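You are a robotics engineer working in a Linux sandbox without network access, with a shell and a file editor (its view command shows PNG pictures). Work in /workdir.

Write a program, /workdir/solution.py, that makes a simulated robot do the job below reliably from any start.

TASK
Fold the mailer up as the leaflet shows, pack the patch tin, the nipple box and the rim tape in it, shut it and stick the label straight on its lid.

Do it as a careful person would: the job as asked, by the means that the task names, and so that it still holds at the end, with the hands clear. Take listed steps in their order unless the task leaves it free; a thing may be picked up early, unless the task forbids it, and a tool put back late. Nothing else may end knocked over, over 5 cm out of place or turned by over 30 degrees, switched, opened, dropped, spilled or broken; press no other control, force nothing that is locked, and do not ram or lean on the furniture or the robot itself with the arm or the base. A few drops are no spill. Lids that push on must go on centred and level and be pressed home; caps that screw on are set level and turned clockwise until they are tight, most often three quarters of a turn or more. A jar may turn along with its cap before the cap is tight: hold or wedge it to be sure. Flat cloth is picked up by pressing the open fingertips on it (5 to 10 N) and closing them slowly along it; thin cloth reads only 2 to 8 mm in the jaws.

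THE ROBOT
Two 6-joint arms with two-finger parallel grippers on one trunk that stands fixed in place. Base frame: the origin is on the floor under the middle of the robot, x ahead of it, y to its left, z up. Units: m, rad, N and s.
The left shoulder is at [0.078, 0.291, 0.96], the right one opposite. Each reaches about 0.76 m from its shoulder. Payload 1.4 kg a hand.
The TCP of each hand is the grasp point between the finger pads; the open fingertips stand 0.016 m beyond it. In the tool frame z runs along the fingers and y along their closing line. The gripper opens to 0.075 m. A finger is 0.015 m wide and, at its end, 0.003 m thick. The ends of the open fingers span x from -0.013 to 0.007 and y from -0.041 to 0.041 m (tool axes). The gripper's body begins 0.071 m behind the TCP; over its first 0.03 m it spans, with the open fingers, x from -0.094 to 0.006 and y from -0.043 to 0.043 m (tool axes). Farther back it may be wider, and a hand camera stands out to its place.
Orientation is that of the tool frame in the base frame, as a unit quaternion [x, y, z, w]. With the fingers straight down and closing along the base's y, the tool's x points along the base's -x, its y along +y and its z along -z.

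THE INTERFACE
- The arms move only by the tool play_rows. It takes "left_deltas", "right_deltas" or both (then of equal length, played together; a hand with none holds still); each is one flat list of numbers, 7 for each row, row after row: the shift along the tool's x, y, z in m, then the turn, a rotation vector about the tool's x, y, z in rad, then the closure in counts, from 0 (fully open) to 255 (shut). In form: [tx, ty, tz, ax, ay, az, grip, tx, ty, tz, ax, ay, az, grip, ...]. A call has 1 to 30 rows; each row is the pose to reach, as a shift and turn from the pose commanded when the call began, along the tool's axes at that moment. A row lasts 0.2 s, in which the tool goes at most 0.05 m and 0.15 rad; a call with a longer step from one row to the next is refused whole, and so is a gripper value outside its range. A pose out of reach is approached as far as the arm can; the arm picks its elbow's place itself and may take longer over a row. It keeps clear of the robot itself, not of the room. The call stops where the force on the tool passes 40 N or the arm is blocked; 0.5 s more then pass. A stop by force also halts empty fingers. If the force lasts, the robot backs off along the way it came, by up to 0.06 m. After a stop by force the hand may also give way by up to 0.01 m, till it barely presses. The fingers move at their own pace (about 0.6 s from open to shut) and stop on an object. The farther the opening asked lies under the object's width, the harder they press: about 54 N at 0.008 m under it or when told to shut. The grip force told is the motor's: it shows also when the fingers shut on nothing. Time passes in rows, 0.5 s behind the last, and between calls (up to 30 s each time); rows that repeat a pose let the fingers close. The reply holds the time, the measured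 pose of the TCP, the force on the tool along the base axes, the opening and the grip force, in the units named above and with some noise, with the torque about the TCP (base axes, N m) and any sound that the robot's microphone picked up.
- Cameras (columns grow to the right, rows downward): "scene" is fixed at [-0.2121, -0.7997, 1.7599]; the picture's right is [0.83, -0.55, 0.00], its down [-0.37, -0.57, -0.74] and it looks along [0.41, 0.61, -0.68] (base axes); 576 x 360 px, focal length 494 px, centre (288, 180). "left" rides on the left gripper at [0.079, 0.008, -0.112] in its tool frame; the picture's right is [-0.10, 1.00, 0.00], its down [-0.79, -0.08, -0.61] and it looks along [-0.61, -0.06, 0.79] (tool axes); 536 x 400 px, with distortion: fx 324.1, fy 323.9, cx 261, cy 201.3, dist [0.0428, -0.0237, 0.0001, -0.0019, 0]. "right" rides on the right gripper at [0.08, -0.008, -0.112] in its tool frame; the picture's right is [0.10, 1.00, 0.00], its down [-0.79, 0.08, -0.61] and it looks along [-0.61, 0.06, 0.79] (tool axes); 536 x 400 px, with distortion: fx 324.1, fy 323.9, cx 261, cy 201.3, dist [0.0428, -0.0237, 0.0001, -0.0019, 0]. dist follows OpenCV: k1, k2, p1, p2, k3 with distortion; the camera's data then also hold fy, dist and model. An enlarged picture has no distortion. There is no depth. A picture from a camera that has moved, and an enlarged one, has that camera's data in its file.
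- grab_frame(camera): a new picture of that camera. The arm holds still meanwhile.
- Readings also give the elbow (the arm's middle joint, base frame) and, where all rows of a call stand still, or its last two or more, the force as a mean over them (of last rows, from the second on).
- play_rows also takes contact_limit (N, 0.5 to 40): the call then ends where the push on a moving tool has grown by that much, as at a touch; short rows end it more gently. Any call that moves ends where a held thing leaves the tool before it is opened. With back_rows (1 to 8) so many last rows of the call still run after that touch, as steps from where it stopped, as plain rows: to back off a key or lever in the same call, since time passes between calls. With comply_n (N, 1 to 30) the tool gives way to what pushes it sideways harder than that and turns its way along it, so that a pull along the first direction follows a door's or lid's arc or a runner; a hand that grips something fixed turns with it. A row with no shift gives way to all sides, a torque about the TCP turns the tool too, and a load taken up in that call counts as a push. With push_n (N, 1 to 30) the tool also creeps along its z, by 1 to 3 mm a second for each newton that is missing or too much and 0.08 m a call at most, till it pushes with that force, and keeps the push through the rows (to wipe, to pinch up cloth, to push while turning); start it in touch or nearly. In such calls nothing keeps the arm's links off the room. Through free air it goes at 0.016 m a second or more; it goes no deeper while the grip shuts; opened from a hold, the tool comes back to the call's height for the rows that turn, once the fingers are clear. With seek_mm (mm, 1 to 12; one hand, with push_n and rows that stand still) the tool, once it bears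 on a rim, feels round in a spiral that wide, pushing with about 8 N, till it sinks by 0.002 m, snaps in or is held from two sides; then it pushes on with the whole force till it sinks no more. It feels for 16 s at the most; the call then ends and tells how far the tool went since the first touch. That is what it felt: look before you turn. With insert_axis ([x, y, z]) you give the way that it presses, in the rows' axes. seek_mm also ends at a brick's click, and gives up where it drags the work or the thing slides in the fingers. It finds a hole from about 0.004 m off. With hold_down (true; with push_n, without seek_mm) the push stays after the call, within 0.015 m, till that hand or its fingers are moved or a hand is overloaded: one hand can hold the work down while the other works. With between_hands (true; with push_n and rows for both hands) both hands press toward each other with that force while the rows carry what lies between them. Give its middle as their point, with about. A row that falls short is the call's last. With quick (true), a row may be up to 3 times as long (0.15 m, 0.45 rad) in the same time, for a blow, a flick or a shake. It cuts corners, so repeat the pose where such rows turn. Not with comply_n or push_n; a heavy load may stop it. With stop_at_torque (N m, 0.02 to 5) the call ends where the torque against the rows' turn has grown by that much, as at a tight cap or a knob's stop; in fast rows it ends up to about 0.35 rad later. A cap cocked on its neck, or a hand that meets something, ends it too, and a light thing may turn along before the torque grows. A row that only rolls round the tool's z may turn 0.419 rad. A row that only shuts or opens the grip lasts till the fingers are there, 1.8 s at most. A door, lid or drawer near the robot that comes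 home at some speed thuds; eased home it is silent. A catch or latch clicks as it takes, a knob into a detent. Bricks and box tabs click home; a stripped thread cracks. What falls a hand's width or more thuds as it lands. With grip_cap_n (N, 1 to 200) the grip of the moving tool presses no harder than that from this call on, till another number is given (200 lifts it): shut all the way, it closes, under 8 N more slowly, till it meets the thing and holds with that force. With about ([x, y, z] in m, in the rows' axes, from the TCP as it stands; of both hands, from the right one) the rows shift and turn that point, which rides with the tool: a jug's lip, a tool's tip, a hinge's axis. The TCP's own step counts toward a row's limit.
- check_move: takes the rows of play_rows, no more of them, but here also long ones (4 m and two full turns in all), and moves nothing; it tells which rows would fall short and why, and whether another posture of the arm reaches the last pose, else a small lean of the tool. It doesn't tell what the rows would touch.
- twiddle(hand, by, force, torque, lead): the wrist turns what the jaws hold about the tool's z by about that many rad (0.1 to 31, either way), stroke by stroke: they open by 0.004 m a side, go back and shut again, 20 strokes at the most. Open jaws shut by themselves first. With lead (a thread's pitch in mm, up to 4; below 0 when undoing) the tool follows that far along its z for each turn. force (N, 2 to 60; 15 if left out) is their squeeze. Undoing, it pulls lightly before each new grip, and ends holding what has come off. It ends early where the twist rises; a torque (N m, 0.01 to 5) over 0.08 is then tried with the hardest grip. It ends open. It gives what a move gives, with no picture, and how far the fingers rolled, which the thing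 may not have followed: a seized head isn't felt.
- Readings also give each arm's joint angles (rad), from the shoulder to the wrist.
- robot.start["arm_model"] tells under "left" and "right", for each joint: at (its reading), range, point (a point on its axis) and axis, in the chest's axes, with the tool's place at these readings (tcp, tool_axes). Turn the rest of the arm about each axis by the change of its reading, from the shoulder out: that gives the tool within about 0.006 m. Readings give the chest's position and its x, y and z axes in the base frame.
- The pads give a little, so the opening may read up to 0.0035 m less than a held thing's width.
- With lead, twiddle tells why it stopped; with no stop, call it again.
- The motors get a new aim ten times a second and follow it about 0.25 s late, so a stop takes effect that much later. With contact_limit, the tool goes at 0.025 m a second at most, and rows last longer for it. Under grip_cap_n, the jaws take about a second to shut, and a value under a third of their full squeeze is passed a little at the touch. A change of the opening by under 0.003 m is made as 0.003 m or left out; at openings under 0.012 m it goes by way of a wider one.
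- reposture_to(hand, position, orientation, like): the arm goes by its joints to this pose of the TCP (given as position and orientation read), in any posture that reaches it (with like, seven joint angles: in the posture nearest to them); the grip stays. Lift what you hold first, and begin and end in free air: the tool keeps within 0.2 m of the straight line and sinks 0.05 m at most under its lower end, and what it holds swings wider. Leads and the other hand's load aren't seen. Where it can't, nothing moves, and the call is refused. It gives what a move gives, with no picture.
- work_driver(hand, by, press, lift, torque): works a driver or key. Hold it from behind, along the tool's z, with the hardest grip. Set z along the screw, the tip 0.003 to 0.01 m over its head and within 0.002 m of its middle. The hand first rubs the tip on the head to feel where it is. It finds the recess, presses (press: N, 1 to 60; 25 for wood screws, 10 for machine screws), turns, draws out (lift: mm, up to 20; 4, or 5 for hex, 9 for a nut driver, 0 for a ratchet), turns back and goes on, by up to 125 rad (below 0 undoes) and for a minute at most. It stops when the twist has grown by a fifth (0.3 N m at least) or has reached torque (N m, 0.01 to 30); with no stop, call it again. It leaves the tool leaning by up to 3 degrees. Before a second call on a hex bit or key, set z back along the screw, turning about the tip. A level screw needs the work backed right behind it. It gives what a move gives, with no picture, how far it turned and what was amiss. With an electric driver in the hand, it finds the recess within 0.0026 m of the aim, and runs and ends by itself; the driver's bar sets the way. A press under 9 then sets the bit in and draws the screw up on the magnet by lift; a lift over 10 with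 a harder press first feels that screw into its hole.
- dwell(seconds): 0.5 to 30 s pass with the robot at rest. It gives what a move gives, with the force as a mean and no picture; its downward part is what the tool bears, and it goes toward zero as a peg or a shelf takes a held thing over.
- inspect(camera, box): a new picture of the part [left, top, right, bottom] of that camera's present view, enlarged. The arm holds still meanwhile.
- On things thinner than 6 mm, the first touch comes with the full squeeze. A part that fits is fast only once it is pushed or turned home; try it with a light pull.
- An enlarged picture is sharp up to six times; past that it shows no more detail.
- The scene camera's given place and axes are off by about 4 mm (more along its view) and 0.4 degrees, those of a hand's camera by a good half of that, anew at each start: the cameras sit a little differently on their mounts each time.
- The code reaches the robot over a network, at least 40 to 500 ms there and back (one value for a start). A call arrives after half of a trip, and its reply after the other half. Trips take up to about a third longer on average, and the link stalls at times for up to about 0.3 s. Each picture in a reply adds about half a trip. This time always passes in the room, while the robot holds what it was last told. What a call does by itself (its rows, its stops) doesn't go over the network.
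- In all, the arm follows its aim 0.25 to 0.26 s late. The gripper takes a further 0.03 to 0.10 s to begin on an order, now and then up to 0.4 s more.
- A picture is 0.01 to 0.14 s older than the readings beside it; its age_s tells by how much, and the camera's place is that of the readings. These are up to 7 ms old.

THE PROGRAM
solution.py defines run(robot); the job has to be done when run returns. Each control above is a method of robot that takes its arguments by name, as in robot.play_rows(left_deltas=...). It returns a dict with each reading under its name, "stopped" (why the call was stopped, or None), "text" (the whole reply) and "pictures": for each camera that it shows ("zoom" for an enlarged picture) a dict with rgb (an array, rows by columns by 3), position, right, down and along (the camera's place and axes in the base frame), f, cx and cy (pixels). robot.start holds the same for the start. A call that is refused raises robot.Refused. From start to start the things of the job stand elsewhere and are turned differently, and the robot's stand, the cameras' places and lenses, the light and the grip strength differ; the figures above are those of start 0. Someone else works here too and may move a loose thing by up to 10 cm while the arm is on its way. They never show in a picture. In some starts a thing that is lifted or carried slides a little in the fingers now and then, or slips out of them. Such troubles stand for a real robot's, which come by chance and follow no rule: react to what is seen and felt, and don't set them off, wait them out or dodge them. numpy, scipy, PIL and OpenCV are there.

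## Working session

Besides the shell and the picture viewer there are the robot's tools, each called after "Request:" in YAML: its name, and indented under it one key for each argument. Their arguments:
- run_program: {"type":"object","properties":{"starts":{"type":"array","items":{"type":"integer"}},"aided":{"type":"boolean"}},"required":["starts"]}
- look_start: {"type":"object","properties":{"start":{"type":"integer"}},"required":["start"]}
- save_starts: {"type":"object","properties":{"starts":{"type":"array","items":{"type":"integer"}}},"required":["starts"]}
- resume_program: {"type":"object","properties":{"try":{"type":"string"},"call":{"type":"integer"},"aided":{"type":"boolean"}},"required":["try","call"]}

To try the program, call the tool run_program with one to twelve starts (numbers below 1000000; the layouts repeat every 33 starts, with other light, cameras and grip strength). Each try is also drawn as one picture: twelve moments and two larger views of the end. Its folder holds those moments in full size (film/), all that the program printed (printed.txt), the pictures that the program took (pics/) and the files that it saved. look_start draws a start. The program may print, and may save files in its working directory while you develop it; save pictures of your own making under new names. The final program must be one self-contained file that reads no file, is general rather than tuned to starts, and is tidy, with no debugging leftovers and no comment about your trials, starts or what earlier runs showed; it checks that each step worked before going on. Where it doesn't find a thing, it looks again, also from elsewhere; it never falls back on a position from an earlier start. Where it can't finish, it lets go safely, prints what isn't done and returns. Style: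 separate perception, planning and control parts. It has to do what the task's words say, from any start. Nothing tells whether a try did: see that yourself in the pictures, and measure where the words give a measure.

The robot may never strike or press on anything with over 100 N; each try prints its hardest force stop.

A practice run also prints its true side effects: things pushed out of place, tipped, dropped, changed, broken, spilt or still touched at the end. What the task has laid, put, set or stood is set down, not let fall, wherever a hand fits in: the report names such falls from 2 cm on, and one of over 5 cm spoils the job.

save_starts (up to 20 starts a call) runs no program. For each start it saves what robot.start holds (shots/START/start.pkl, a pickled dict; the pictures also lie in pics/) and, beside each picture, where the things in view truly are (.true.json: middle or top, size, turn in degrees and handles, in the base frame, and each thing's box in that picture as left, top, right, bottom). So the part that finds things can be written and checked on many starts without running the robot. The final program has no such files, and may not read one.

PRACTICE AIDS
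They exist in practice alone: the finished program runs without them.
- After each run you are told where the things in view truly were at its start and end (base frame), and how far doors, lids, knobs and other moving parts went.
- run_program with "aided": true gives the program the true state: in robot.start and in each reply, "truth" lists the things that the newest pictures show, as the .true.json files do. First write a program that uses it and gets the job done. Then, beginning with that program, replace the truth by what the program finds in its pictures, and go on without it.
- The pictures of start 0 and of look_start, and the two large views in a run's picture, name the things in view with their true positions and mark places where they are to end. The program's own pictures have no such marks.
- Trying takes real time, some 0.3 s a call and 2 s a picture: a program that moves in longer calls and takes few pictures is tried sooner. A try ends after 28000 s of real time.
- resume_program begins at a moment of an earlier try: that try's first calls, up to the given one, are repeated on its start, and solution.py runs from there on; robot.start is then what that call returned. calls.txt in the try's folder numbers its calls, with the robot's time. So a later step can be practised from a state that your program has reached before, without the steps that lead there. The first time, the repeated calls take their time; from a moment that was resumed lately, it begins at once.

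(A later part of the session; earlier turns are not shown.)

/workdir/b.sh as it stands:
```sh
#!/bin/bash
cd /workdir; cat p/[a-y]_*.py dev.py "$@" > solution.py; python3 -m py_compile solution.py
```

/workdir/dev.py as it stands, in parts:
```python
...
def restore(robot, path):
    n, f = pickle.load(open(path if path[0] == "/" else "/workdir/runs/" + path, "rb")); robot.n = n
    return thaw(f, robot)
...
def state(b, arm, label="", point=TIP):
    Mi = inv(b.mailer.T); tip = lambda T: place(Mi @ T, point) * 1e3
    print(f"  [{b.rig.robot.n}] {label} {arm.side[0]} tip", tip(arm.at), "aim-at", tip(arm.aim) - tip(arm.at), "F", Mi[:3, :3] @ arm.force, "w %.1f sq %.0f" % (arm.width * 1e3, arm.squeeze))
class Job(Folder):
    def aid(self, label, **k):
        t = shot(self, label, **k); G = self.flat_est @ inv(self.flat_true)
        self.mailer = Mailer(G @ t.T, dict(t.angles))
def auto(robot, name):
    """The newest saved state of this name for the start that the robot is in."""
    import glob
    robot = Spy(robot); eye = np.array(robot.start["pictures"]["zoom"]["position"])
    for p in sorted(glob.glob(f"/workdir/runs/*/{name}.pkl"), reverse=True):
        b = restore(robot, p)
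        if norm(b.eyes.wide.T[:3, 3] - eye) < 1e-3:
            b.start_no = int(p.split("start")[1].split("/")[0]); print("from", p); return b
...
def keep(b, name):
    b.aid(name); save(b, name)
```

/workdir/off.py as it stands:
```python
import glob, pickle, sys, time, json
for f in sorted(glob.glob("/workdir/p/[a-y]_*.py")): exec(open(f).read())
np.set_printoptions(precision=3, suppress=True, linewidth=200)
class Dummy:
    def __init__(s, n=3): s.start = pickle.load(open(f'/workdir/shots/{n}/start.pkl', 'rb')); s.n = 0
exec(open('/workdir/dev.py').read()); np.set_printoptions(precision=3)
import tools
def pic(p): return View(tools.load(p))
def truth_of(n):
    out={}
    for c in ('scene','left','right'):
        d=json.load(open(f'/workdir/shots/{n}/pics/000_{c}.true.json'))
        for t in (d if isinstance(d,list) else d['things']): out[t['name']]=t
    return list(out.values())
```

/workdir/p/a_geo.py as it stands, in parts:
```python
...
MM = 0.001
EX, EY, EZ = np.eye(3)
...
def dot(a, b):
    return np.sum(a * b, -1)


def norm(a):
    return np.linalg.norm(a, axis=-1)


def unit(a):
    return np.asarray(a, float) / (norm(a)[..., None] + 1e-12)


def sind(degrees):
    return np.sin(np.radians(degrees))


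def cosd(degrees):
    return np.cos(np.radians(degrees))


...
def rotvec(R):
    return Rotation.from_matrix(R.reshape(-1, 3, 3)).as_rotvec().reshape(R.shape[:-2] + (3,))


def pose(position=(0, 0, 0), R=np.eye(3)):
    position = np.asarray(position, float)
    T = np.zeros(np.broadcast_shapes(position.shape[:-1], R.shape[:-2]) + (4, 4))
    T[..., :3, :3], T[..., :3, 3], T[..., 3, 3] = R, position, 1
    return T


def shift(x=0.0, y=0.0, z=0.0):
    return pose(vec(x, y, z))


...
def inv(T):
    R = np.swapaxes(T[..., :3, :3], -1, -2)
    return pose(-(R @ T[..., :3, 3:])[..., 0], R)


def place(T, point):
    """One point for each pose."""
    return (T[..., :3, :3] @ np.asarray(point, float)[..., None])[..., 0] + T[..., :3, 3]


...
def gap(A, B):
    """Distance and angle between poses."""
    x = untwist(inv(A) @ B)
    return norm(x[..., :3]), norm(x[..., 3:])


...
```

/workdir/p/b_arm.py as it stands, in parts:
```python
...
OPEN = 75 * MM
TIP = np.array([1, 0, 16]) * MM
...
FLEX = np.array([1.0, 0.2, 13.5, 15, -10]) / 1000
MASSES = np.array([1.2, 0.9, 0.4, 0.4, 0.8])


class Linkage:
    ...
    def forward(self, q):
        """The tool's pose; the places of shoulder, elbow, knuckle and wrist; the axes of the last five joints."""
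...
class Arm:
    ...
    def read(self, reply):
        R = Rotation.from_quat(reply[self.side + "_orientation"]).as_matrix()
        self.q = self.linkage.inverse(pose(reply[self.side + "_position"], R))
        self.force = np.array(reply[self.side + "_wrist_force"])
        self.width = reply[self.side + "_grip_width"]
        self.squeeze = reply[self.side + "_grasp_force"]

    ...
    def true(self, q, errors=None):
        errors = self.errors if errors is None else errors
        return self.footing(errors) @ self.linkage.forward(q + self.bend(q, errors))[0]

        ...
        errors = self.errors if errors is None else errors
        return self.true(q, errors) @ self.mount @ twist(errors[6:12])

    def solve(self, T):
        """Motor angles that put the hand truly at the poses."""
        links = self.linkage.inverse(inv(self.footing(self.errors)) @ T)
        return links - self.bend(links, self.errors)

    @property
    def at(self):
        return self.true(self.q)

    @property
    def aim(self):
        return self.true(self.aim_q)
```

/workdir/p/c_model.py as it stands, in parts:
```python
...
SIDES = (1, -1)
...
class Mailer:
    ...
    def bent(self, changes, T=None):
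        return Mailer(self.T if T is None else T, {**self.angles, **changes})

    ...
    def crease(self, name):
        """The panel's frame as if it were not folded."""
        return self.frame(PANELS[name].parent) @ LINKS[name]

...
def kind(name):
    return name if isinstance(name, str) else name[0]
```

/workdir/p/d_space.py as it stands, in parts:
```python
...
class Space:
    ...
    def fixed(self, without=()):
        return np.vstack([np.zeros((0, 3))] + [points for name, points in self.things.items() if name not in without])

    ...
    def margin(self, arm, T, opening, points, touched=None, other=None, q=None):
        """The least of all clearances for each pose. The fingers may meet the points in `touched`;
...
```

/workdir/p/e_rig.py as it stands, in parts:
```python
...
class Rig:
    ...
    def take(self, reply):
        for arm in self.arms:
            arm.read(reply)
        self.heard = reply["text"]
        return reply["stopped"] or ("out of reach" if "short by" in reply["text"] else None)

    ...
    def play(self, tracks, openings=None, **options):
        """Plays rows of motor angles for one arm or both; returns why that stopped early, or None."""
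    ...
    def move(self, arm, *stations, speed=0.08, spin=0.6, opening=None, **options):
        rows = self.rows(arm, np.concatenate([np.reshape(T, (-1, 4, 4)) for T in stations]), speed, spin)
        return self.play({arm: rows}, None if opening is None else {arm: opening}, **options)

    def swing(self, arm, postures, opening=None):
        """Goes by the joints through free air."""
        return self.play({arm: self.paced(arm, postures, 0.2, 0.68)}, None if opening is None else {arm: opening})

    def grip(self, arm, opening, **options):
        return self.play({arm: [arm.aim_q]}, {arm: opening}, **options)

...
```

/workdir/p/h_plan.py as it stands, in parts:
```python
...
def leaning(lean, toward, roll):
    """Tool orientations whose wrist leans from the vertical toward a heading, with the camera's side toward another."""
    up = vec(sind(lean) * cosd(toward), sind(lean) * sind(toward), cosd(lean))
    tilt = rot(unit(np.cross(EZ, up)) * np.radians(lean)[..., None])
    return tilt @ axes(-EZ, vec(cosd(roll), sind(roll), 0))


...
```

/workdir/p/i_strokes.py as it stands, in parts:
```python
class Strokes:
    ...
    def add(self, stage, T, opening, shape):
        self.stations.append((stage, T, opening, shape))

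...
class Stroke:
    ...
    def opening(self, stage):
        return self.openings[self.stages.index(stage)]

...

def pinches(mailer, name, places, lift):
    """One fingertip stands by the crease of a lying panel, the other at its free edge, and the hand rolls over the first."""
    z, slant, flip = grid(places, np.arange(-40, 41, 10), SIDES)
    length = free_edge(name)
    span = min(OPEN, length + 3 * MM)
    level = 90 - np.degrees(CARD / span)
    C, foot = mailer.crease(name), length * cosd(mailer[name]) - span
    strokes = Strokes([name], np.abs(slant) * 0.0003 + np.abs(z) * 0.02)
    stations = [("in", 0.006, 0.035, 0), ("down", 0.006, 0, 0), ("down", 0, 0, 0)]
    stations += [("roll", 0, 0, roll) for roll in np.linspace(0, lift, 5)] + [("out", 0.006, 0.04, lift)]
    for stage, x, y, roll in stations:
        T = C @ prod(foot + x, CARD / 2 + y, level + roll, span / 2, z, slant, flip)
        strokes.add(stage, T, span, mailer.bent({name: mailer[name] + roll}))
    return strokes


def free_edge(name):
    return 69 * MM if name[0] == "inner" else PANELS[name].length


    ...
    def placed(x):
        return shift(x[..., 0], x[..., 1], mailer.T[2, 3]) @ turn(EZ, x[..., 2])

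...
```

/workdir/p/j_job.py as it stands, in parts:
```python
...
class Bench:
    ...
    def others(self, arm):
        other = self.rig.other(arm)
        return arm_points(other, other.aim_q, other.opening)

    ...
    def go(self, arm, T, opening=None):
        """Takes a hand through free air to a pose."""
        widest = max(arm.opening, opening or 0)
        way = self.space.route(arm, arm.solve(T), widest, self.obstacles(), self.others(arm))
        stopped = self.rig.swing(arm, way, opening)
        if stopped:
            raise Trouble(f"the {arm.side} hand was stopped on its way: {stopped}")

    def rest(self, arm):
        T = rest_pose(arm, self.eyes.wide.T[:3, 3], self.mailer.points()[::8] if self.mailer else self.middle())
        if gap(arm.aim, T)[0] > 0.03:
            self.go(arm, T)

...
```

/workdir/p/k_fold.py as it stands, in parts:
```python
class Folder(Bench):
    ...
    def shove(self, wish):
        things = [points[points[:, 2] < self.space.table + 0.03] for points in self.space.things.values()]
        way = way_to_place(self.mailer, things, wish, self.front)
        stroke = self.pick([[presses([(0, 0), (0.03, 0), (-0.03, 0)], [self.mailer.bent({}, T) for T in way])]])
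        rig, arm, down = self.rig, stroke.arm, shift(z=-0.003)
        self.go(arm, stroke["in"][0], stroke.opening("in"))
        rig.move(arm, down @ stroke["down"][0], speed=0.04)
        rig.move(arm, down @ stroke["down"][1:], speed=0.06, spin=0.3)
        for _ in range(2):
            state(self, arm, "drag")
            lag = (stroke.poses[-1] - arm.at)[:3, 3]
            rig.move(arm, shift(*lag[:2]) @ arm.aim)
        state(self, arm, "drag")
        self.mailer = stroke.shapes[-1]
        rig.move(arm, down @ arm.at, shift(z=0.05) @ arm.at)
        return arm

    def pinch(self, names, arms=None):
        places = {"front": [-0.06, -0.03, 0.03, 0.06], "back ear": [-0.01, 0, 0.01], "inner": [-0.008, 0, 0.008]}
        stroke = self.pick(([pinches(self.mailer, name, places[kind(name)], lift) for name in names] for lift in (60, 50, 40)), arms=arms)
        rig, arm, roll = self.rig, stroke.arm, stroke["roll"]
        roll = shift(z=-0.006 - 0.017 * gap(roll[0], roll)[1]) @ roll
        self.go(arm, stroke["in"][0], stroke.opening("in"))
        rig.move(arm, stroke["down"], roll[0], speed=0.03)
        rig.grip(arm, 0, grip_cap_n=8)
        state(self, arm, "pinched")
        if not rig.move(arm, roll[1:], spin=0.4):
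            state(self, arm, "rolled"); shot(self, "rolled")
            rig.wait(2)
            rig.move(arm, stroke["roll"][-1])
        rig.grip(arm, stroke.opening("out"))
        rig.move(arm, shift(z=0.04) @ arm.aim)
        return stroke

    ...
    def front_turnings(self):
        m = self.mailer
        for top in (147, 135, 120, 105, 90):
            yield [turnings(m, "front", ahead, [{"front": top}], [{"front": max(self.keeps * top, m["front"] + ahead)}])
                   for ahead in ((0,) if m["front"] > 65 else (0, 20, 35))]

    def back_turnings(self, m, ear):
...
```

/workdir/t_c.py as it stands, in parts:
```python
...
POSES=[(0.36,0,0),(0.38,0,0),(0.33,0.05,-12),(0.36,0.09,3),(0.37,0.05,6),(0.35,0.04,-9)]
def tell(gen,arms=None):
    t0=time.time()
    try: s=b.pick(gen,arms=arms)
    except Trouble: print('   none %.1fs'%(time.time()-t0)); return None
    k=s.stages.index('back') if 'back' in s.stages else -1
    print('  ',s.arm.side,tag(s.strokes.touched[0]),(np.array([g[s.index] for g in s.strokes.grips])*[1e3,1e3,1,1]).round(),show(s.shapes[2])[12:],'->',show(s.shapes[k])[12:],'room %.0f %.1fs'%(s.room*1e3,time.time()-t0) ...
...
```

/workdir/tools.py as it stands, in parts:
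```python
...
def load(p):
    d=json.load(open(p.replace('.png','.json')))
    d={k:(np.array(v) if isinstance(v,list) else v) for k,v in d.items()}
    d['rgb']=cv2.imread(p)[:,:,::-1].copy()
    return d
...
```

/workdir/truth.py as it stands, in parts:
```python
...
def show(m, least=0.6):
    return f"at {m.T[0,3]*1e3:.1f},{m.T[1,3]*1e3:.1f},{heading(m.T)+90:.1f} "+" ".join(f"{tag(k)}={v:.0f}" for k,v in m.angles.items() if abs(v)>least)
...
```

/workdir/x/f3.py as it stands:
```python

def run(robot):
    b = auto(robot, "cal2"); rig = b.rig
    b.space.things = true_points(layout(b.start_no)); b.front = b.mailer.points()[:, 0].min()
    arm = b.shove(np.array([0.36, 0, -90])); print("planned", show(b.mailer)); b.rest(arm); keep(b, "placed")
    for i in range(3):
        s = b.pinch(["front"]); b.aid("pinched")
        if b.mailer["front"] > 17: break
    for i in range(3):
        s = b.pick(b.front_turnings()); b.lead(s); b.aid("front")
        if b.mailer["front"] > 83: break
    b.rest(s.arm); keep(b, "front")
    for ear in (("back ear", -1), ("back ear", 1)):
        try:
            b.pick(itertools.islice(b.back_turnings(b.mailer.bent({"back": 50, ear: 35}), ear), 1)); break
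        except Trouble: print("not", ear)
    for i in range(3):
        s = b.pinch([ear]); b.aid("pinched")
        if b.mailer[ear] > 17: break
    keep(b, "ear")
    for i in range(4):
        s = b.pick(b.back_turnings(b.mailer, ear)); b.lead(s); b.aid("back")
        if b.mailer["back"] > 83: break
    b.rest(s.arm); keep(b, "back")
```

View /workdir/v/a.png

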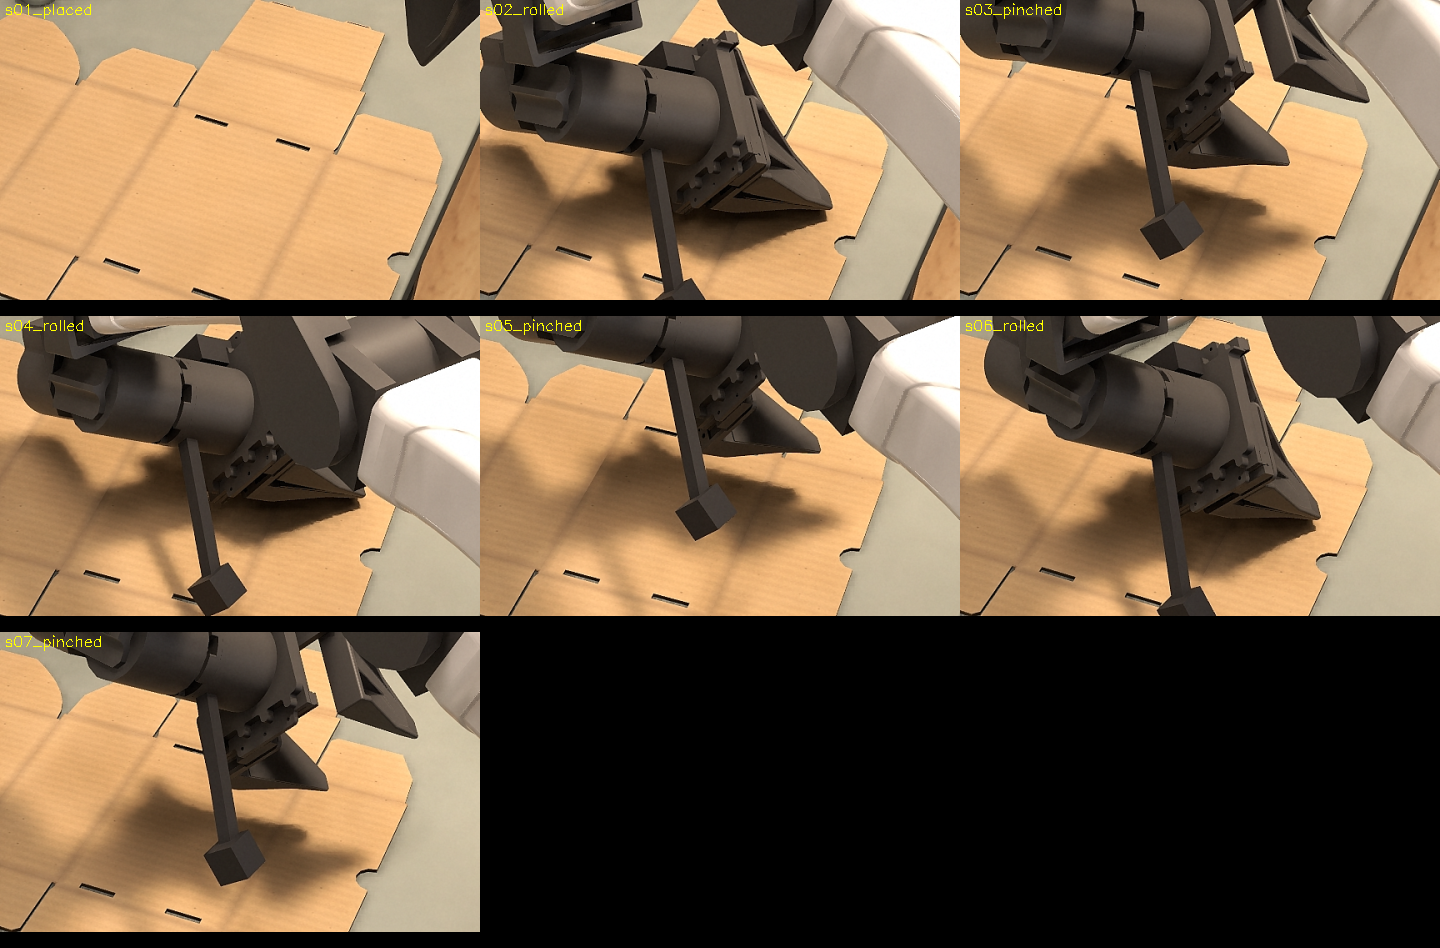

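```bash
cd /workdir && cat > x/k1.py <<'EOF'

def run(robot):
    b = auto(robot, "placed"); rig = b.rig; log = []
    def note(arm):
        r = rig.robot.dwell(seconds=0.5); rig.take(r)
        log.append((arm.side, arm.aim_q, arm.q, np.array(r[arm.side + "_wrist_force"]), np.array(r[arm.side + "_wrist_torque"])))
    rnd = np.random.default_rng(0)
    for arm in rig.arms:
        for lean, toward, roll in ((0, 0, 180), (35, 180, 150), (35, 90 * arm.sign, 200)):
            R = leaning(np.array(float(lean)), np.array(float(toward)), np.array(float(roll)))
            T = pose(place(b.mailer.T, [0, 0, 0.003]) - R @ TIP, R)
            if b.space.margin(arm, T, 0.0, b.space.fixed(), other=b.others(arm)) < 0: print("skip", lean, toward); continue
            b.go(arm, shift(z=0.03) @ T, 0.0); note(arm)
            for d in ([0, 0, -4], [0, 0, -10], [8, 0, -10], [0, 8, -10], [-8, 0, -10], [0, -8, -12]):
                rig.move(arm, shift(*np.array(d) * MM) @ T, speed=0.03); note(arm); state(b, arm, str(d))
            rig.move(arm, shift(z=0.04) @ T)
        b.rest(arm)
    pickle.dump(log, open("log.dat", "wb"))
EOF
./b.sh x/k1.py; mv runs/030_start3/placed.pkl runs/030_start3/placed.old
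```

```text
(no output)
```

Request:
resume_program:
  try: "028_start3"
  call: 44
  aided: true

```text
start 3: the program ran to its end; ended at 220 s after 92 calls; force stops 0; side effects: none; picture: runs/031_start3/film.png
truly, at the start (base frame, m): mailer middle [0.408, 0.012, 0.731], turned -91.0 degrees; patch tin middle [0.557, -0.332, 0.742], turned 161.0 degrees; mailer inside top [0.412, 0.012, 0.733], turned -91.0 degrees; nipple box middle [0.583, -0.265, 0.742], turned 152.0 degrees; rim tape middle [0.616, -0.198, 0.742], turned 157.0 degrees; label middle [0.422, 0.416, 0.805], turned -115.0 degrees; mailer left front ear middle [0.318, 0.123, 0.731], turned to -0.0 degrees (shut 90.0, open 0.0); mailer left outer wall middle [0.409, 0.137, 0.731], turned to -0.0 degrees (shut 90.0, open 0.0); mailer front wall middle [0.315, 0.013, 0.731], turned to 0.0 degrees (shut 90.0, open 0.0); mailer left wall top middle [0.41, 0.177, 0.731], turned to 0.0 degrees (shut 90.0, open 0.0); mailer left inner wall middle [0.41, 0.216, 0.731], turned to 0.0 degrees (shut 90.0, open 0.0); mailer left back ear middle [0.501, 0.121, 0.731], turned to 0.0 degrees (shut 90.0, open 0.0); mailer right front ear middle [0.315, -0.097, 0.731], turned to -0.0 degrees (shut 90.0, open 0.0); mailer back wall middle [0.501, 0.011, 0.731], turned to -0.0 degrees (shut 90.0, open 0.0); mailer right outer wall middle [0.406, -0.113, 0.731], turned to -0.0 degrees (shut 90.0, open 0.0); mailer left lid wing middle [0.593, 0.114, 0.731], turned to 0.0 degrees (shut 90.0, open 0.0)
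truly, at the end (base frame, m): mailer middle [0.407, 0.013, 0.732], turned -88.0 degrees; patch tin middle [0.557, -0.333, 0.742], turned 161.0 degrees; mailer inside top [0.411, 0.013, 0.733], turned -88.0 degrees; nipple box middle [0.584, -0.265, 0.742], turned 152.0 degrees; rim tape middle [0.616, -0.199, 0.742], turned 157.0 degrees; label middle [0.422, 0.416, 0.805], turned -115.0 degrees; mailer left front ear middle [0.311, 0.12, 0.732], turned to 0.0 degrees (shut 90.0, open 0.0); mailer right inner wall middle [0.416, -0.191, 0.732], turned to -0.0 degrees (shut 90.0, open 0.0); mailer left inner wall middle [0.399, 0.217, 0.732], turned to -0.0 degrees (shut 90.0, open 0.0); mailer left wall top middle [0.401, 0.178, 0.732], turned to 0.0 degrees (shut 90.0, open 0.0); mailer left outer wall middle [0.402, 0.138, 0.732], turned to -0.0 degrees (shut 90.0, open 0.0); mailer front wall middle [0.315, 0.009, 0.732], turned to 0.0 degrees (shut 90.0, open 0.0); mailer right wall top middle [0.414, -0.151, 0.732], turned to 0.0 degrees (shut 90.0, open 0.0); mailer right front ear middle [0.321, -0.101, 0.732], turned to 0.0 degrees (shut 90.0, open 0.0); mailer right outer wall middle [0.413, -0.112, 0.732], turned to 0.0 degrees (shut 90.0, open 0.0); label feeder middle [0.455, 0.401, 0.767], turned -115.0 degrees
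truly, parts that move: mailer left front ear turns from 90 (shut) to 0 (open) degrees: -0 at the start, -0 to -0 on the way, 0 at the end; mailer left outer wall turns from 90 (shut) to 0 (open) degrees: -0 at the start, -0 to -0 on the way, -0 at the end; mailer front wall turns from 90 (shut) to 0 (open) degrees: 0 at the start, 0 to 0 on the way, 0 at the end; mailer left wall top turns from 90 (shut) to 0 (open) degrees: 0 at the start, 0 to 0 on the way, 0 at the end; mailer left inner wall turns from 90 (shut) to 0 (open) degrees: 0 at the start, 0 to 0 on the way, -0 at the end; mailer left back ear turns from 90 (shut) to 0 (open) degrees: 0 at the start, 0 to 0 on the way, 0 at the end; mailer right front ear turns from 90 (shut) to 0 (open) degrees: -0 at the start, -0 to -0 on the way, 0 at the end; mailer back wall turns from 90 (shut) to 0 (open) degrees: -0 at the start, -0 to -0 on the way, -0 at the end
 [ -3.2 -12.4  -9.7] F [-0.   1.6  4.6] w 0.0 sq 43
  [73] [0, -8, -12] l tip [1.8 6.5 1.6] aim-at [  6.   -6.4 -10.7] F [-2.7 -4.6 15.7] w 0.0 sq 43
  [78] [0, 0, -4] l tip [ 1.4 -0.8  3.2] aim-at [-1.4  0.7 -4.2] F [-3.1 -1.9  6.2] w 0.0 sq 43
  [80] [0, 0, -10] l tip [3.8 0.1 2.1] aim-at [-3.8 -0.2 -9.2] F [-3.  -0.9  8.2] w 0.0 sq 43
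  [82] [8, 0, -10] l tip [5.2 2.6 2.3] aim-at [-5.4  5.3 -9.4] F [-2.3 -3.8  8.1] w 0.0 sq 43
  [84] [0, 8, -10] l tip [1.6 3.4 2.7] aim-at [-9.7 -3.6 -9.7] F [1.3 3.2 4.2] w 0.0 sq 43
  [86] [-8, 0, -10] l tip [ 6.8 -1.4  2.1] aim-at [-6.7 -6.7 -9.2] F [-3.3  2.4  6.3] w 0.0 sq 42
  [88] [0, -8, -12] l tip [11.8 -0.1  1.8] aim-at [ -3.9   0.1 -10.9] F [-5.7 -1.8 10. ] w 0.0 sq 43
  [94] [0, 0, -4] r tip [ 0.5 -1.5  0.5] aim-at [-0.3  1.3 -1.5] F [-3.3  2.4  4.7] w 0.0 sq 43
  [96] [0, 0, -10] r tip [-0.  -2.1 -0.6] aim-at [ 0.2  1.9 -6.4] F [-1.5  3.   9.4] w 0.0 sq 43
  [98] [8, 0, -10] r tip [ 1.4 -0.3 -0.5] aim-at [-1.4  8.1 -6.5] F [ 2.6 -5.1  8.6] w 0.0 sq 43
  [100] [0, 8, -10] r tip [-2.1 -3.2 -0.1] aim-at [-5.7  2.9 -6.9] F [ 1.4  2.8 10.5] w 0.0 sq 43
  [102] [-8, 0, -10] r tip [-1.1 -4.  -0.5] aim-at [ 1.3 -4.2 -6.5] F [-2.2  4.6 10.5] w 0.0 sq 42
  [104] [0, -8, -12] r tip [ 1.5 -1.7 -0.9] aim-at [ 6.7  1.6 -8.1] F [ 1.9 -2.  11.1] w 0.0 sq 43
  [109] [0, 0, -4] r tip [-0.2  0.1  2.3] aim-at [ 0.4 -0.3 -3.4] F [ 1.4 -2.5  8.4] w 0.0 sq 44
  [111] [0, 0, -10] r tip [-1.7  3.8  1.1] aim-at [ 1.9 -3.9 -8.3] F [ 4.3 -5.  16.8] w 0.0 sq 43
  [113] [8, 0, -10] r tip [-4.7 11.3  1. ] aim-at [ 4.8 -3.5 -8.1] F [ 3.8 -7.2 16.2] w 0.0 sq 43
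  [115] [0, 8, -10] r tip [-8.3  9.1  1.8] aim-at [ 0.5 -9.4 -8.9] F [ 4.4 -3.2 12.1] w 0.0 sq 43
  [117] [-8, 0, -10] r tip [-7.8  6.   2.7] aim-at [  8.1 -14.1  -9.8] F [-1.9  3.6  3.4] w 0.0 sq 43
  [119] [0, -8, -12] r tip [-4.2  8.9  1.8] aim-at [ 12.4  -9.  -10.9] F [-0.3 -3.1 11.4] w 0.0 sq 43
  [124] [0, 0, -4] r tip [ 0.3 -1.7  2. ] aim-at [-0.2  1.5 -3.1] F [ 2.  -1.5  5.5] w 0.0 sq 43
  [126] [0, 0, -10] r tip [-2.5 -1.8  0.8] aim-at [ 2.7  1.6 -7.9] F [ 5.5 -1.7 10. ] w 0.0 sq 42
  [128] [8, 0, -10] r tip [-3.1 -0.2  0.6] aim-at [ 3.1  8.  -7.7] F [ 4.2 -3.   9.4] w 0.0 sq 43
  [130] [0, 8, -10] r tip [-11.4  -1.5   0.8] aim-at [ 3.5  1.1 -7.9] F [4.2 3.2 9.9] w 0.0 sq 43
  [132] [-8, 0, -10] r tip [-10.6  -1.5   1.6] aim-at [10.8 -6.7 -8.7] F [-2.1  4.   3.5] w 0.0 sq 43
  [134] [0, -8, -12] r tip [-3.9  1.6  1.3] aim-at [ 12.   -1.7 -10.3] F [-1.6 -2.1  4.5] w 0.0 sq 43
```

```bash
cd /workdir && cat > an6.py <<'EOF'
exec(open('/workdir/off.py').read())
b=restore(Dummy(),'028_start3/placed.pkl'); arms={a.side:a for a in b.rig.arms}
log=pickle.load(open('runs/031_start3/log.dat','rb'))
def jac(arm,q):
    T=arm.linkage.forward(q)[0]; T2=arm.linkage.forward(q+1e-6*np.eye(6))[0]
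    return np.c_[T2[:,:3,3]-T[:3,3], rotvec(T2[:,:3,:3]@T[:3,:3].T)].T/1e-6
D=[];TT=[]
for side,aq,q,F,M in log:
    J=jac(arms[side],q); D.append(q-aq); TT.append(J.T@np.r_[F,M])
D=np.array(D);TT=np.array(TT)
for j in range(6):
    A=np.c_[D[:,j],np.ones(len(D))]; c=np.linalg.lstsq(A,TT[:,j],rcond=None)[0]; print(j,c,'rms',np.std(A@c-TT[:,j]),'range',D[:,j].min(),D[:,j].max())
for d,t in list(zip(D,TT))[:14]: print((d*1e3).round(1),t.round(2))
EOF
python3 an6.py
```

```text
0 [260.244  -0.132] rms 0.5266658355151281 range -0.008806112532073196 0.006021660608385937
1 [227.414  -0.725] rms 1.6142349609201945 range -0.02002316392787562 0.0036187720516455135
2 [80.118 -1.262] rms 1.025525282555483 range -0.013923822415119913 0.036273584195833375
3 [19.485  0.099] rms 0.5111131982701457 range -0.05281301978740238 0.043522309125749725
4 [14.543  0.038] rms 0.21493497813302467 range -0.061696801111861044 0.04964505443272971
5 [10.013  0.013] rms 0.07235593362049618 range -0.015095398445797104 0.021783186376983565
[  3.6  -8.7  20.7 -13.3   0.8   7.1] [-0.13  0.21  0.7   0.58  0.04  0.09]
[ 1.4 -7.7  5.4  0.8  0.7  5. ] [ 0.38 -1.03 -0.12  0.4  -0.    0.11]
[  2.7 -13.3  -3.2  19.5   1.6   6.5] [ 0.29 -3.59 -0.69  1.25  0.14  0.13]
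[ 0.7 -9.5 -5.4 43.5  8.2 -0.5] [-0.21 -3.36 -0.8   1.03  0.35  0.02]
[ -0.3  -8.5 -13.9  13.   12.3  -1.2] [-0.02 -5.72 -3.57 -0.5   0.41 -0.11]
[  6.  -13.4  -7.8   3.9  -8.9  13.2] [ 1.98 -5.97 -3.54 -0.32 -0.27  0.09]
[  5.5 -16.6  -2.4  40.9 -16.8  11.9] [ 1.72 -5.33 -1.66  1.3  -0.2   0.18]
[ 2.5 -1.5  3.6  0.7  2.7  2.4] [-0.12  0.19  0.02 -0.03  0.1  -0.01]
[  0.2 -10.3   2.4   5.9 -10.8   3.2] [-0.37 -2.93 -0.54  0.35 -0.3   0.09]
[ -5.4 -14.3  -5.8  18.  -30.7   7.4] [-2.17 -6.37 -1.73  0.43 -0.24  0.13]
[ -8.8 -15.4  -6.2  20.7 -31.5   6.3] [-2.3  -5.62 -1.42  0.45 -0.13  0.12]
[ -5.7 -10.6  -4.7 -32.4 -26.8   7.7] [-1.79 -5.37 -2.95 -0.78 -0.06  0.02]
[  0.5 -10.7   1.1 -42.3 -42.3  11.8] [ 0.49 -2.16 -1.55 -0.59 -0.5   0.08]
[ -4.3 -16.4  -1.   12.9 -61.7  13.9] [-0.39 -5.23 -1.41  0.38 -0.81  0.28]
```

```bash
cd /workdir && python3 - <<'EOF'
import re
p='p/b_arm.py'; s=open(p).read()
s=s.replace('''MASSES = np.array([1.2, 0.9, 0.4, 0.4, 0.8])
''','''MASSES = np.array([1.2, 0.9, 0.4, 0.4, 0.8])
STIFFNESS = np.array([250, 220, 95, 18, 13, 10])
''')
s=s.replace('''    @property
    def at(self):''','''    def pushing(self, T, force, point=TIP):
        """The aims that make a point of the hand push with this force while it is held up at the poses."""
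        q = self.solve(T)
        near = place(self.linkage.forward(q[..., None, :] + 1e-6 * np.eye(7, 6))[0], np.asarray(point)[..., None, :])
        return self.true(q + dot(near[..., :6, :] - near[..., 6:, :], np.asarray(force)[..., None, :]) / 1e-6 / STIFFNESS)

    @property
    def at(self):''')
open(p,'w').write(s)
p='p/e_rig.py'; s=open(p).read()
s=s.replace('''    def swing(self''','''    def trim(self, arm, T, within=0.001):
        """Makes up for what the soft joints leave between the hand and the pose; gives that allowance."""
        for _ in range(3):
            miss = arm.solve(T) - arm.q
            if norm(place(arm.at, TIP) - place(T, TIP)) < within and gap(arm.at, T)[1] < 0.02:
                break
            self.play({arm: [arm.aim_q + 0.8 * miss]})
        return arm.aim @ inv(T)

    def swing(self''')
open(p,'w').write(s)
p='p/k_fold.py'; s=open(p).read()
a=s.index('        rig, arm, down = self.rig'); z=s.index('    def pinch')
s=s[:a]+'''        rig, arm, down = self.rig, stroke.arm, stroke["down"]
        drag = 5 * unit(np.gradient(place(down, TIP), axis=0) * [1, 1, 0])
        self.go(arm, stroke["in"][0], stroke.opening("in"))
        rig.move(arm, down[0], arm.pushing(down[0], -12 * EZ), speed=0.04)
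        rig.move(arm, arm.pushing(down, drag - 12 * EZ), speed=0.06, spin=0.3)
        state(self, arm, "drag")
        self.mailer = stroke.shapes[-1]
        rig.move(arm, down[-1], shift(z=0.05) @ down[-1])
        return arm

'''+s[z:]
a=s.index('        rig, arm, roll = self.rig'); z=s.index('        rig.grip(arm, 0, grip_cap_n=8)')
s=s[:a]+'''        rig, arm, roll, span = self.rig, stroke.arm, stroke["roll"], stroke.opening("in")
        pivot = min(span / 2 * EY, -span / 2 * EY, key=lambda side: place(roll[-1], side)[2])
        roll = arm.pushing(roll, -18 * EZ, TIP + pivot * np.r_[0.5, np.ones(len(roll) - 1)][:, None])
        self.go(arm, stroke["in"][0], span)
        rig.move(arm, shift(z=0.004) @ stroke["down"][0], speed=0.05)
        rig.trim(arm, shift(z=0.004) @ stroke["down"][0]); state(self, arm, "trimmed")
        rig.move(arm, arm.pushing(stroke["down"], -4 * EZ), roll[0], speed=0.03)
        state(self, arm, "down")
'''+s[z:]
open(p,'w').write(s)
p='p/i_strokes.py'; s=open(p).read()
s=s.replace("np.arange(-40, 41, 10), SIDES)\n    length","np.arange(-slanted, slanted + 1, 10), SIDES)\n    length").replace("def pinches(mailer, name, places, lift):","def pinches(mailer, name, places, lift, slanted=40):")
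s=s.replace("        strokes.add(stage, T, span, mailer.bent({name: mailer[name] + roll}))\n","        strokes.add(stage, T, span, mailer.bent({name: mailer[name] + roll}))\n    strokes.grips = 0 * z, z, slant, flip\n")
open(p,'w').write(s)
p='p/k_fold.py'; s=open(p).read()
s=s.replace('''        pivot = min(''','''        print("pinch", arm.side, np.array([g[stroke.index] for g in stroke.strokes.grips]) * [1e3, 1e3, 1, 1], show(stroke.shapes[-1]))
        pivot = min(''')
open(p,'w').write(s)
EOF
./b.sh x/f3.py
```

```text
(no output)
```

Request:
resume_program:
  try: "026_start3"
  call: 35
  aided: true

```text
start 3: the program crashed; ended at 161 s after 41 calls; force stops 0; side effects: none; picture: runs/032_start3/film.png
truly, at the start (base frame, m): mailer middle [0.408, 0.012, 0.731], turned -91.0 degrees; patch tin middle [0.557, -0.332, 0.742], turned 161.0 degrees; mailer inside top [0.412, 0.012, 0.733], turned -91.0 degrees; nipple box middle [0.583, -0.265, 0.742], turned 152.0 degrees; rim tape middle [0.616, -0.198, 0.742], turned 157.0 degrees; label middle [0.422, 0.416, 0.805], turned -115.0 degrees; mailer left front ear middle [0.318, 0.123, 0.731], turned to -0.0 degrees (shut 90.0, open 0.0); mailer left outer wall middle [0.409, 0.137, 0.731], turned to -0.0 degrees (shut 90.0, open 0.0); mailer front wall middle [0.315, 0.013, 0.731], turned to 0.0 degrees (shut 90.0, open 0.0); mailer left wall top middle [0.41, 0.177, 0.731], turned to 0.0 degrees (shut 90.0, open 0.0); mailer left inner wall middle [0.41, 0.216, 0.731], turned to 0.0 degrees (shut 90.0, open 0.0); mailer left back ear middle [0.501, 0.121, 0.731], turned to 0.0 degrees (shut 90.0, open 0.0); mailer right front ear middle [0.315, -0.097, 0.731], turned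 to -0.0 degrees (shut 90.0, open 0.0); mailer back wall middle [0.501, 0.011, 0.731], turned to -0.0 degrees (shut 90.0, open 0.0); mailer right outer wall middle [0.406, -0.113, 0.731], turned to -0.0 degrees (shut 90.0, open 0.0); mailer left lid wing middle [0.593, 0.114, 0.731], turned to 0.0 degrees (shut 90.0, open 0.0)
truly, at the end (base frame, m): mailer middle [0.381, 0.012, 0.732], turned -90.0 degrees; mailer inside top [0.385, 0.012, 0.733], turned -90.0 degrees; rim tape middle [0.616, -0.198, 0.742], turned 157.0 degrees; label middle [0.422, 0.416, 0.805], turned -115.0 degrees; mailer front wall middle [0.288, 0.012, 0.732], turned to 0.0 degrees (shut 90.0, open 0.0); mailer right front ear middle [0.289, -0.098, 0.732], turned to 0.0 degrees (shut 90.0, open 0.0); mailer right outer wall middle [0.381, -0.113, 0.732], turned to 0.0 degrees (shut 90.0, open 0.0); mailer right wall top middle [0.381, -0.153, 0.732], turned to 0.0 degrees (shut 90.0, open 0.0); mailer left front ear middle [0.29, 0.122, 0.732], turned to 0.0 degrees (shut 90.0, open 0.0); mailer back wall middle [0.474, 0.011, 0.732], turned to -0.0 degrees (shut 90.0, open 0.0); mailer right back ear middle [0.472, -0.099, 0.732], turned to 0.0 degrees (shut 90.0, open 0.0); mailer left outer wall middle [0.381, 0.137, 0.732], turned to 0.0 degrees (shut 90.0, open 0.0); mailer right inner wall middle [0.38, -0.192, 0.732], turned to -0.0 degrees (shut 90.0, open 0.0); mailer left wall top middle [0.381, 0.177, 0.732], turned to -0.0 degrees (shut 90.0, open 0.0); mailer left back ear middle [0.473, 0.122, 0.732], turned to 0.0 degrees (shut 90.0, open 0.0); mailer lid middle [0.565, 0.011, 0.732], turned to -0.0 degrees (shut 90.0, open 0.0)
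truly, parts that move: mailer left front ear turns from 90 (shut) to 0 (open) degrees: -0 at the start, -0 to -0 on the way, 0 at the end; mailer left outer wall turns from 90 (shut) to 0 (open) degrees: -0 at the start, -0 to -0 on the way, 0 at the end; mailer front wall turns from 90 (shut) to 0 (open) degrees: 0 at the start, 0 to 0 on the way, 0 at the end; mailer left wall top turns from 90 (shut) to 0 (open) degrees: 0 at the start, 0 to 0 on the way, -0 at the end; mailer left inner wall turns from 90 (shut) to 0 (open) degrees: 0 at the start, 0 to 0 on the way, -0 at the end; mailer left back ear turns from 90 (shut) to 0 (open) degrees: 0 at the start, 0 to 0 on the way, 0 at the end; mailer right front ear turns from 90 (shut) to 0 (open) degrees: -0 at the start, -0 to -0 on the way, 0 at the end; mailer back wall turns from 90 (shut) to 0 (open) degrees: -0 at the start, -0 to -0 on the way, -0 at the end
from /workdir/runs/026_start3/cal2.pkl
  [38] drag l tip [ -5.  -23.5  -2.5] aim-at [ -3.9 -36.8  -8.9] F [-0.5  9.2 20.9] w 70.1 sq 0
planned at 360.0,20.0,0.0 
[41] placed: true at 390.8,15.3,-0.4 
SAVED placed after call 41 t=82
pinch right [ -0. -30. -40.  -1.] at 385.6,17.2,-0.6 front=60
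  [44] trimmed r tip [ 30.6 -98.    6.8] aim-at [-0.5  1.6 -0.2] F [ 0.4 -0.2  1. ] w 75.0 sq 0
  [45] down r tip [  38.4 -105.3   -3.9] aim-at [ 37.8 -22.7 -22.4] F [ 2.4  0.3 23.7] w 74.9 sq 0
  [46] pinched r tip [  38.5 -105.1   -4.3] aim-at [ 37.7 -22.9 -21.9] F [ 3.8 -1.5 24.2] w 72.6 sq 5
  [47] rolled r tip [ 38.5 -69.9  11.3] aim-at [ 12.9   4.3 -19.2] F [-1.6  1.9  8.3] w 20.6 sq 0
[48] rolled: true at 388.8,15.2,-0.4 
[53] pinched: true at 386.9,14.0,-0.3 
pinch right [ -0. -30. -40.  -1.] at 381.8,16.0,-0.5 front=60
  [56] trimmed r tip [ 30.6 -98.3   7.6] aim-at [-0.7  0.6 -0.9] F [-0.5 -0.   1.3] w 75.0 sq 0
  [57] down r tip [  38.7 -106.2   -4.6] aim-at [ 37.5 -21.6 -21.4] F [ 2.8  0.5 25.3] w 74.9 sq 0
  [58] pinched r tip [  38.6 -104.5   -4.3] aim-at [ 37.6 -23.3 -21.7] F [ 2.3  0.1 24.5] w 67.4 sq 5
  [59] rolled r tip [ 43.1 -68.1   4.2] aim-at [  8.2   2.7 -11.8] F [ 0.6 -0.3  3.3] w 1.8 sq 0
[60] rolled: true at 383.7,12.7,-0.3 
[65] pinched: true at 383.2,12.8,-0.4 
pinch right [ -0. -30. -40.  -1.] at 378.1,14.8,-0.6 front=60
  [67] trimmed r tip [ 30.9 -97.9   7.6] aim-at [-0.7 -0.  -0.2] F [ 0.5 -0.5  1.5] w 75.0 sq 0
  [68] down r tip [  39.3 -105.4   -4.1] aim-at [ 37.  -22.2 -21.6] F [ 2.7  1.2 23.1] w 74.9 sq 0
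  [69] pinched r tip [  39.4 -105.1   -4.4] aim-at [ 37.  -22.4 -21.4] F [ 3.1 -1.2 24.9] w 72.6 sq 5
  [70] rolled r tip [ 38.7 -69.8  12.7] aim-at [ 12.6   4.4 -20. ] F [-0.8 -0.7 10.7] w 25.3 sq 0
[71] rolled: true at 382.6,13.4,-0.2 
[76] pinched: true at 380.9,11.8,-0.1 
Traceback (most recent call last):
  File "solution.py", line 1399, in run
    s = b.pick(b.front_turnings()); b.lead(s); b.aid("front")
  File "solution.py", line 1239, in pick
    raise Trouble("no hand has room for the work")
<run_path>.Trouble: no hand has room for the work
```

```bash
cd /workdir && python3 - <<'EOF'
p='p/k_fold.py'; s=open(p).read()
s=s.replace("drag = 5 * unit","drag = 6 * unit").replace("-12 * EZ","-8 * EZ").replace("drag - 12 * EZ","drag - 8 * EZ")
s=s.replace("places[kind(name)], lift) for name in names] for lift in (60, 50, 40))","places[kind(name)], lift, slanted) for name in names]\n                            for slanted, lift in ((10, 55), (10, 45), (10, 38), (20, 45), (20, 38), (30, 38)))")
s=s.replace("-18 * EZ","-14 * EZ")
open(p,'w').write(s)
s=open('x/f3.py').read()
s=s.replace('''    arm = b.shove(np.array([0.36, 0, -90])); print("planned", show(b.mailer)); b.rest(arm); keep(b, "placed")
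''','''    for i in range(3):
        arm = b.shove(np.array([0.36, 0, -90])); goal = b.mailer.T; print("planned", show(b.mailer)); b.aid("shoved")
        d, a = gap(goal, b.mailer.T)
        if d < 0.008 and a < 0.05: break
    b.rest(arm); keep(b, "placed")
''')
s=s.replace('''        if b.mailer["front"] > 17: break
''','''        if b.mailer["front"] > 12: break
    else: return
''').replace("[ear] > 17","[ear] > 12")
open('x/f3.py','w').write(s)
EOF
cat > t1.py <<'EOF'
exec(open('/workdir/t_c.py').read())
for P in POSES:
    print(P)
    for name,pl in (("front",[-0.06,-0.03,0.03,0.06]),(("back ear",-1),[-0.01,0,0.01])):
        tell(([pinches(M(*P,{'front':87} if name!='front' else {}),name,pl,lift,sl)] for sl,lift in ((10, 55), (10, 45), (10, 38), (20, 45), (20, 38), (30, 38))))
    b.mailer=M(*P,{'front':16}); tell(b.front_turnings())
    tell(b.back_turnings(M(*P,{'front':87,('back ear',-1):16}),('back ear',-1)))
EOF
python3 t1.py; ./b.sh x/f3.py
```

```text
(0.36, 0, 0)
   right front [ -0. -60. -10.  -1.] ,0.0  -> ,0.0 front=45 room 19 0.1s
   left beL [ -0. -10. -10.  -1.] ,0.0 front=87 -> ,0.0 front=87 beL=38 room 21 0.1s
   none 0.1s
   left beL [30. 15. 15. -1.] ,0.0 front=87 beL=51 -> ,0.0 front=87 back=80 beL=60 room 8 0.4s
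(0.38, 0, 0)
   right front [ -0. -60. -10.  -1.] ,0.0  -> ,0.0 front=45 room 12 0.1s
   left beL [ -0. -10. -10.  -1.] ,0.0 front=87 -> ,0.0 front=87 beL=38 room 7 0.1s
   none 0.1s
   left beL [30. -1. 15. -1.] ,0.0 front=87 beL=51 -> ,0.0 front=87 back=70 beL=45 room 6 0.6s
(0.33, 0.05, -12)
   right front [ -0. -30. -10.  -1.] 0,-12.0  -> 0,-12.0 front=55 room 21 0.0s
   left beL [  0.   0. -10.  -1.] 0,-12.0 front=87 -> 0,-12.0 front=87 beL=55 room 24 0.0s
   none 0.1s
   left beL [ 30. -17.  15.  -1.] 0,-12.0 front=87 beL=51 -> 0,-12.0 front=87 back=60 beL=45 room 8 0.7s
(0.36, 0.09, 3)
   left front [ 0. 30. 10.  1.] 0,3.0  -> 0,3.0 front=45 room 24 0.1s
   left beL [ -0. -10. -10.  -1.] 0,3.0 front=87 -> 0,3.0 front=87 beL=55 room 14 0.0s
   none 0.1s
   left beL [20. 23. 15. -1.] 0,3.0 front=87 beL=51 -> 0,3.0 front=87 back=80 beL=45 room 10 0.4s
(0.37, 0.05, 6)
   left front [ 0. 30. 10.  1.] 0,6.0  -> 0,6.0 front=45 room 22 0.1s
   left beL [ -0. -10. -10.  -1.] 0,6.0 front=87 -> 0,6.0 front=87 beL=45 room 16 0.0s
   none 0.1s
   left beL [20. 23. 15. -1.] 0,6.0 front=87 beL=51 -> 0,6.0 front=87 back=80 beL=60 room 10 0.4s
(0.35, 0.04, -9)
   right front [ -0. -60. -10.  -1.] 0,-9.0  -> 0,-9.0 front=55 room 9 0.0s
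   left beL [ -0. -10. -10.  -1.] 0,-9.0 front=87 -> 0,-9.0 front=87 beL=55 room 8 0.0s
   none 0.1s
   left beL [29.  5.  0. -1.] 0,-9.0 front=87 beL=36 -> 0,-9.0 front=87 back=60 beL=60 room 8 0.7s
```

```bash
cd /workdir && python3 - <<'EOF'
p='p/i_strokes.py'; s=open(p).read()
s=s.replace('''    length = free_edge(name)
    span = min(OPEN, length + 3 * MM)
''','''    length = free_edge(name) * cosd(mailer[name])
    span = min(OPEN, length + 3 * MM)
''').replace("mailer.crease(name), length * cosd(mailer[name]) - span","mailer.crease(name), length - span").replace('[("in", 0.006, 0.035, 0)','[("in", 0.006, 0.02 + free_edge(name) * sind(mailer[name] + 12), 0)')
open(p,'w').write(s)
s=open('x/f3.py').read()
s=s.replace('''        if b.mailer["front"] > 12: break''','''        if b.mailer["front"] > 28: break''')
open('x/f3.py','w').write(s)
EOF
./b.sh x/f3.py
```

```text
(no output)
```

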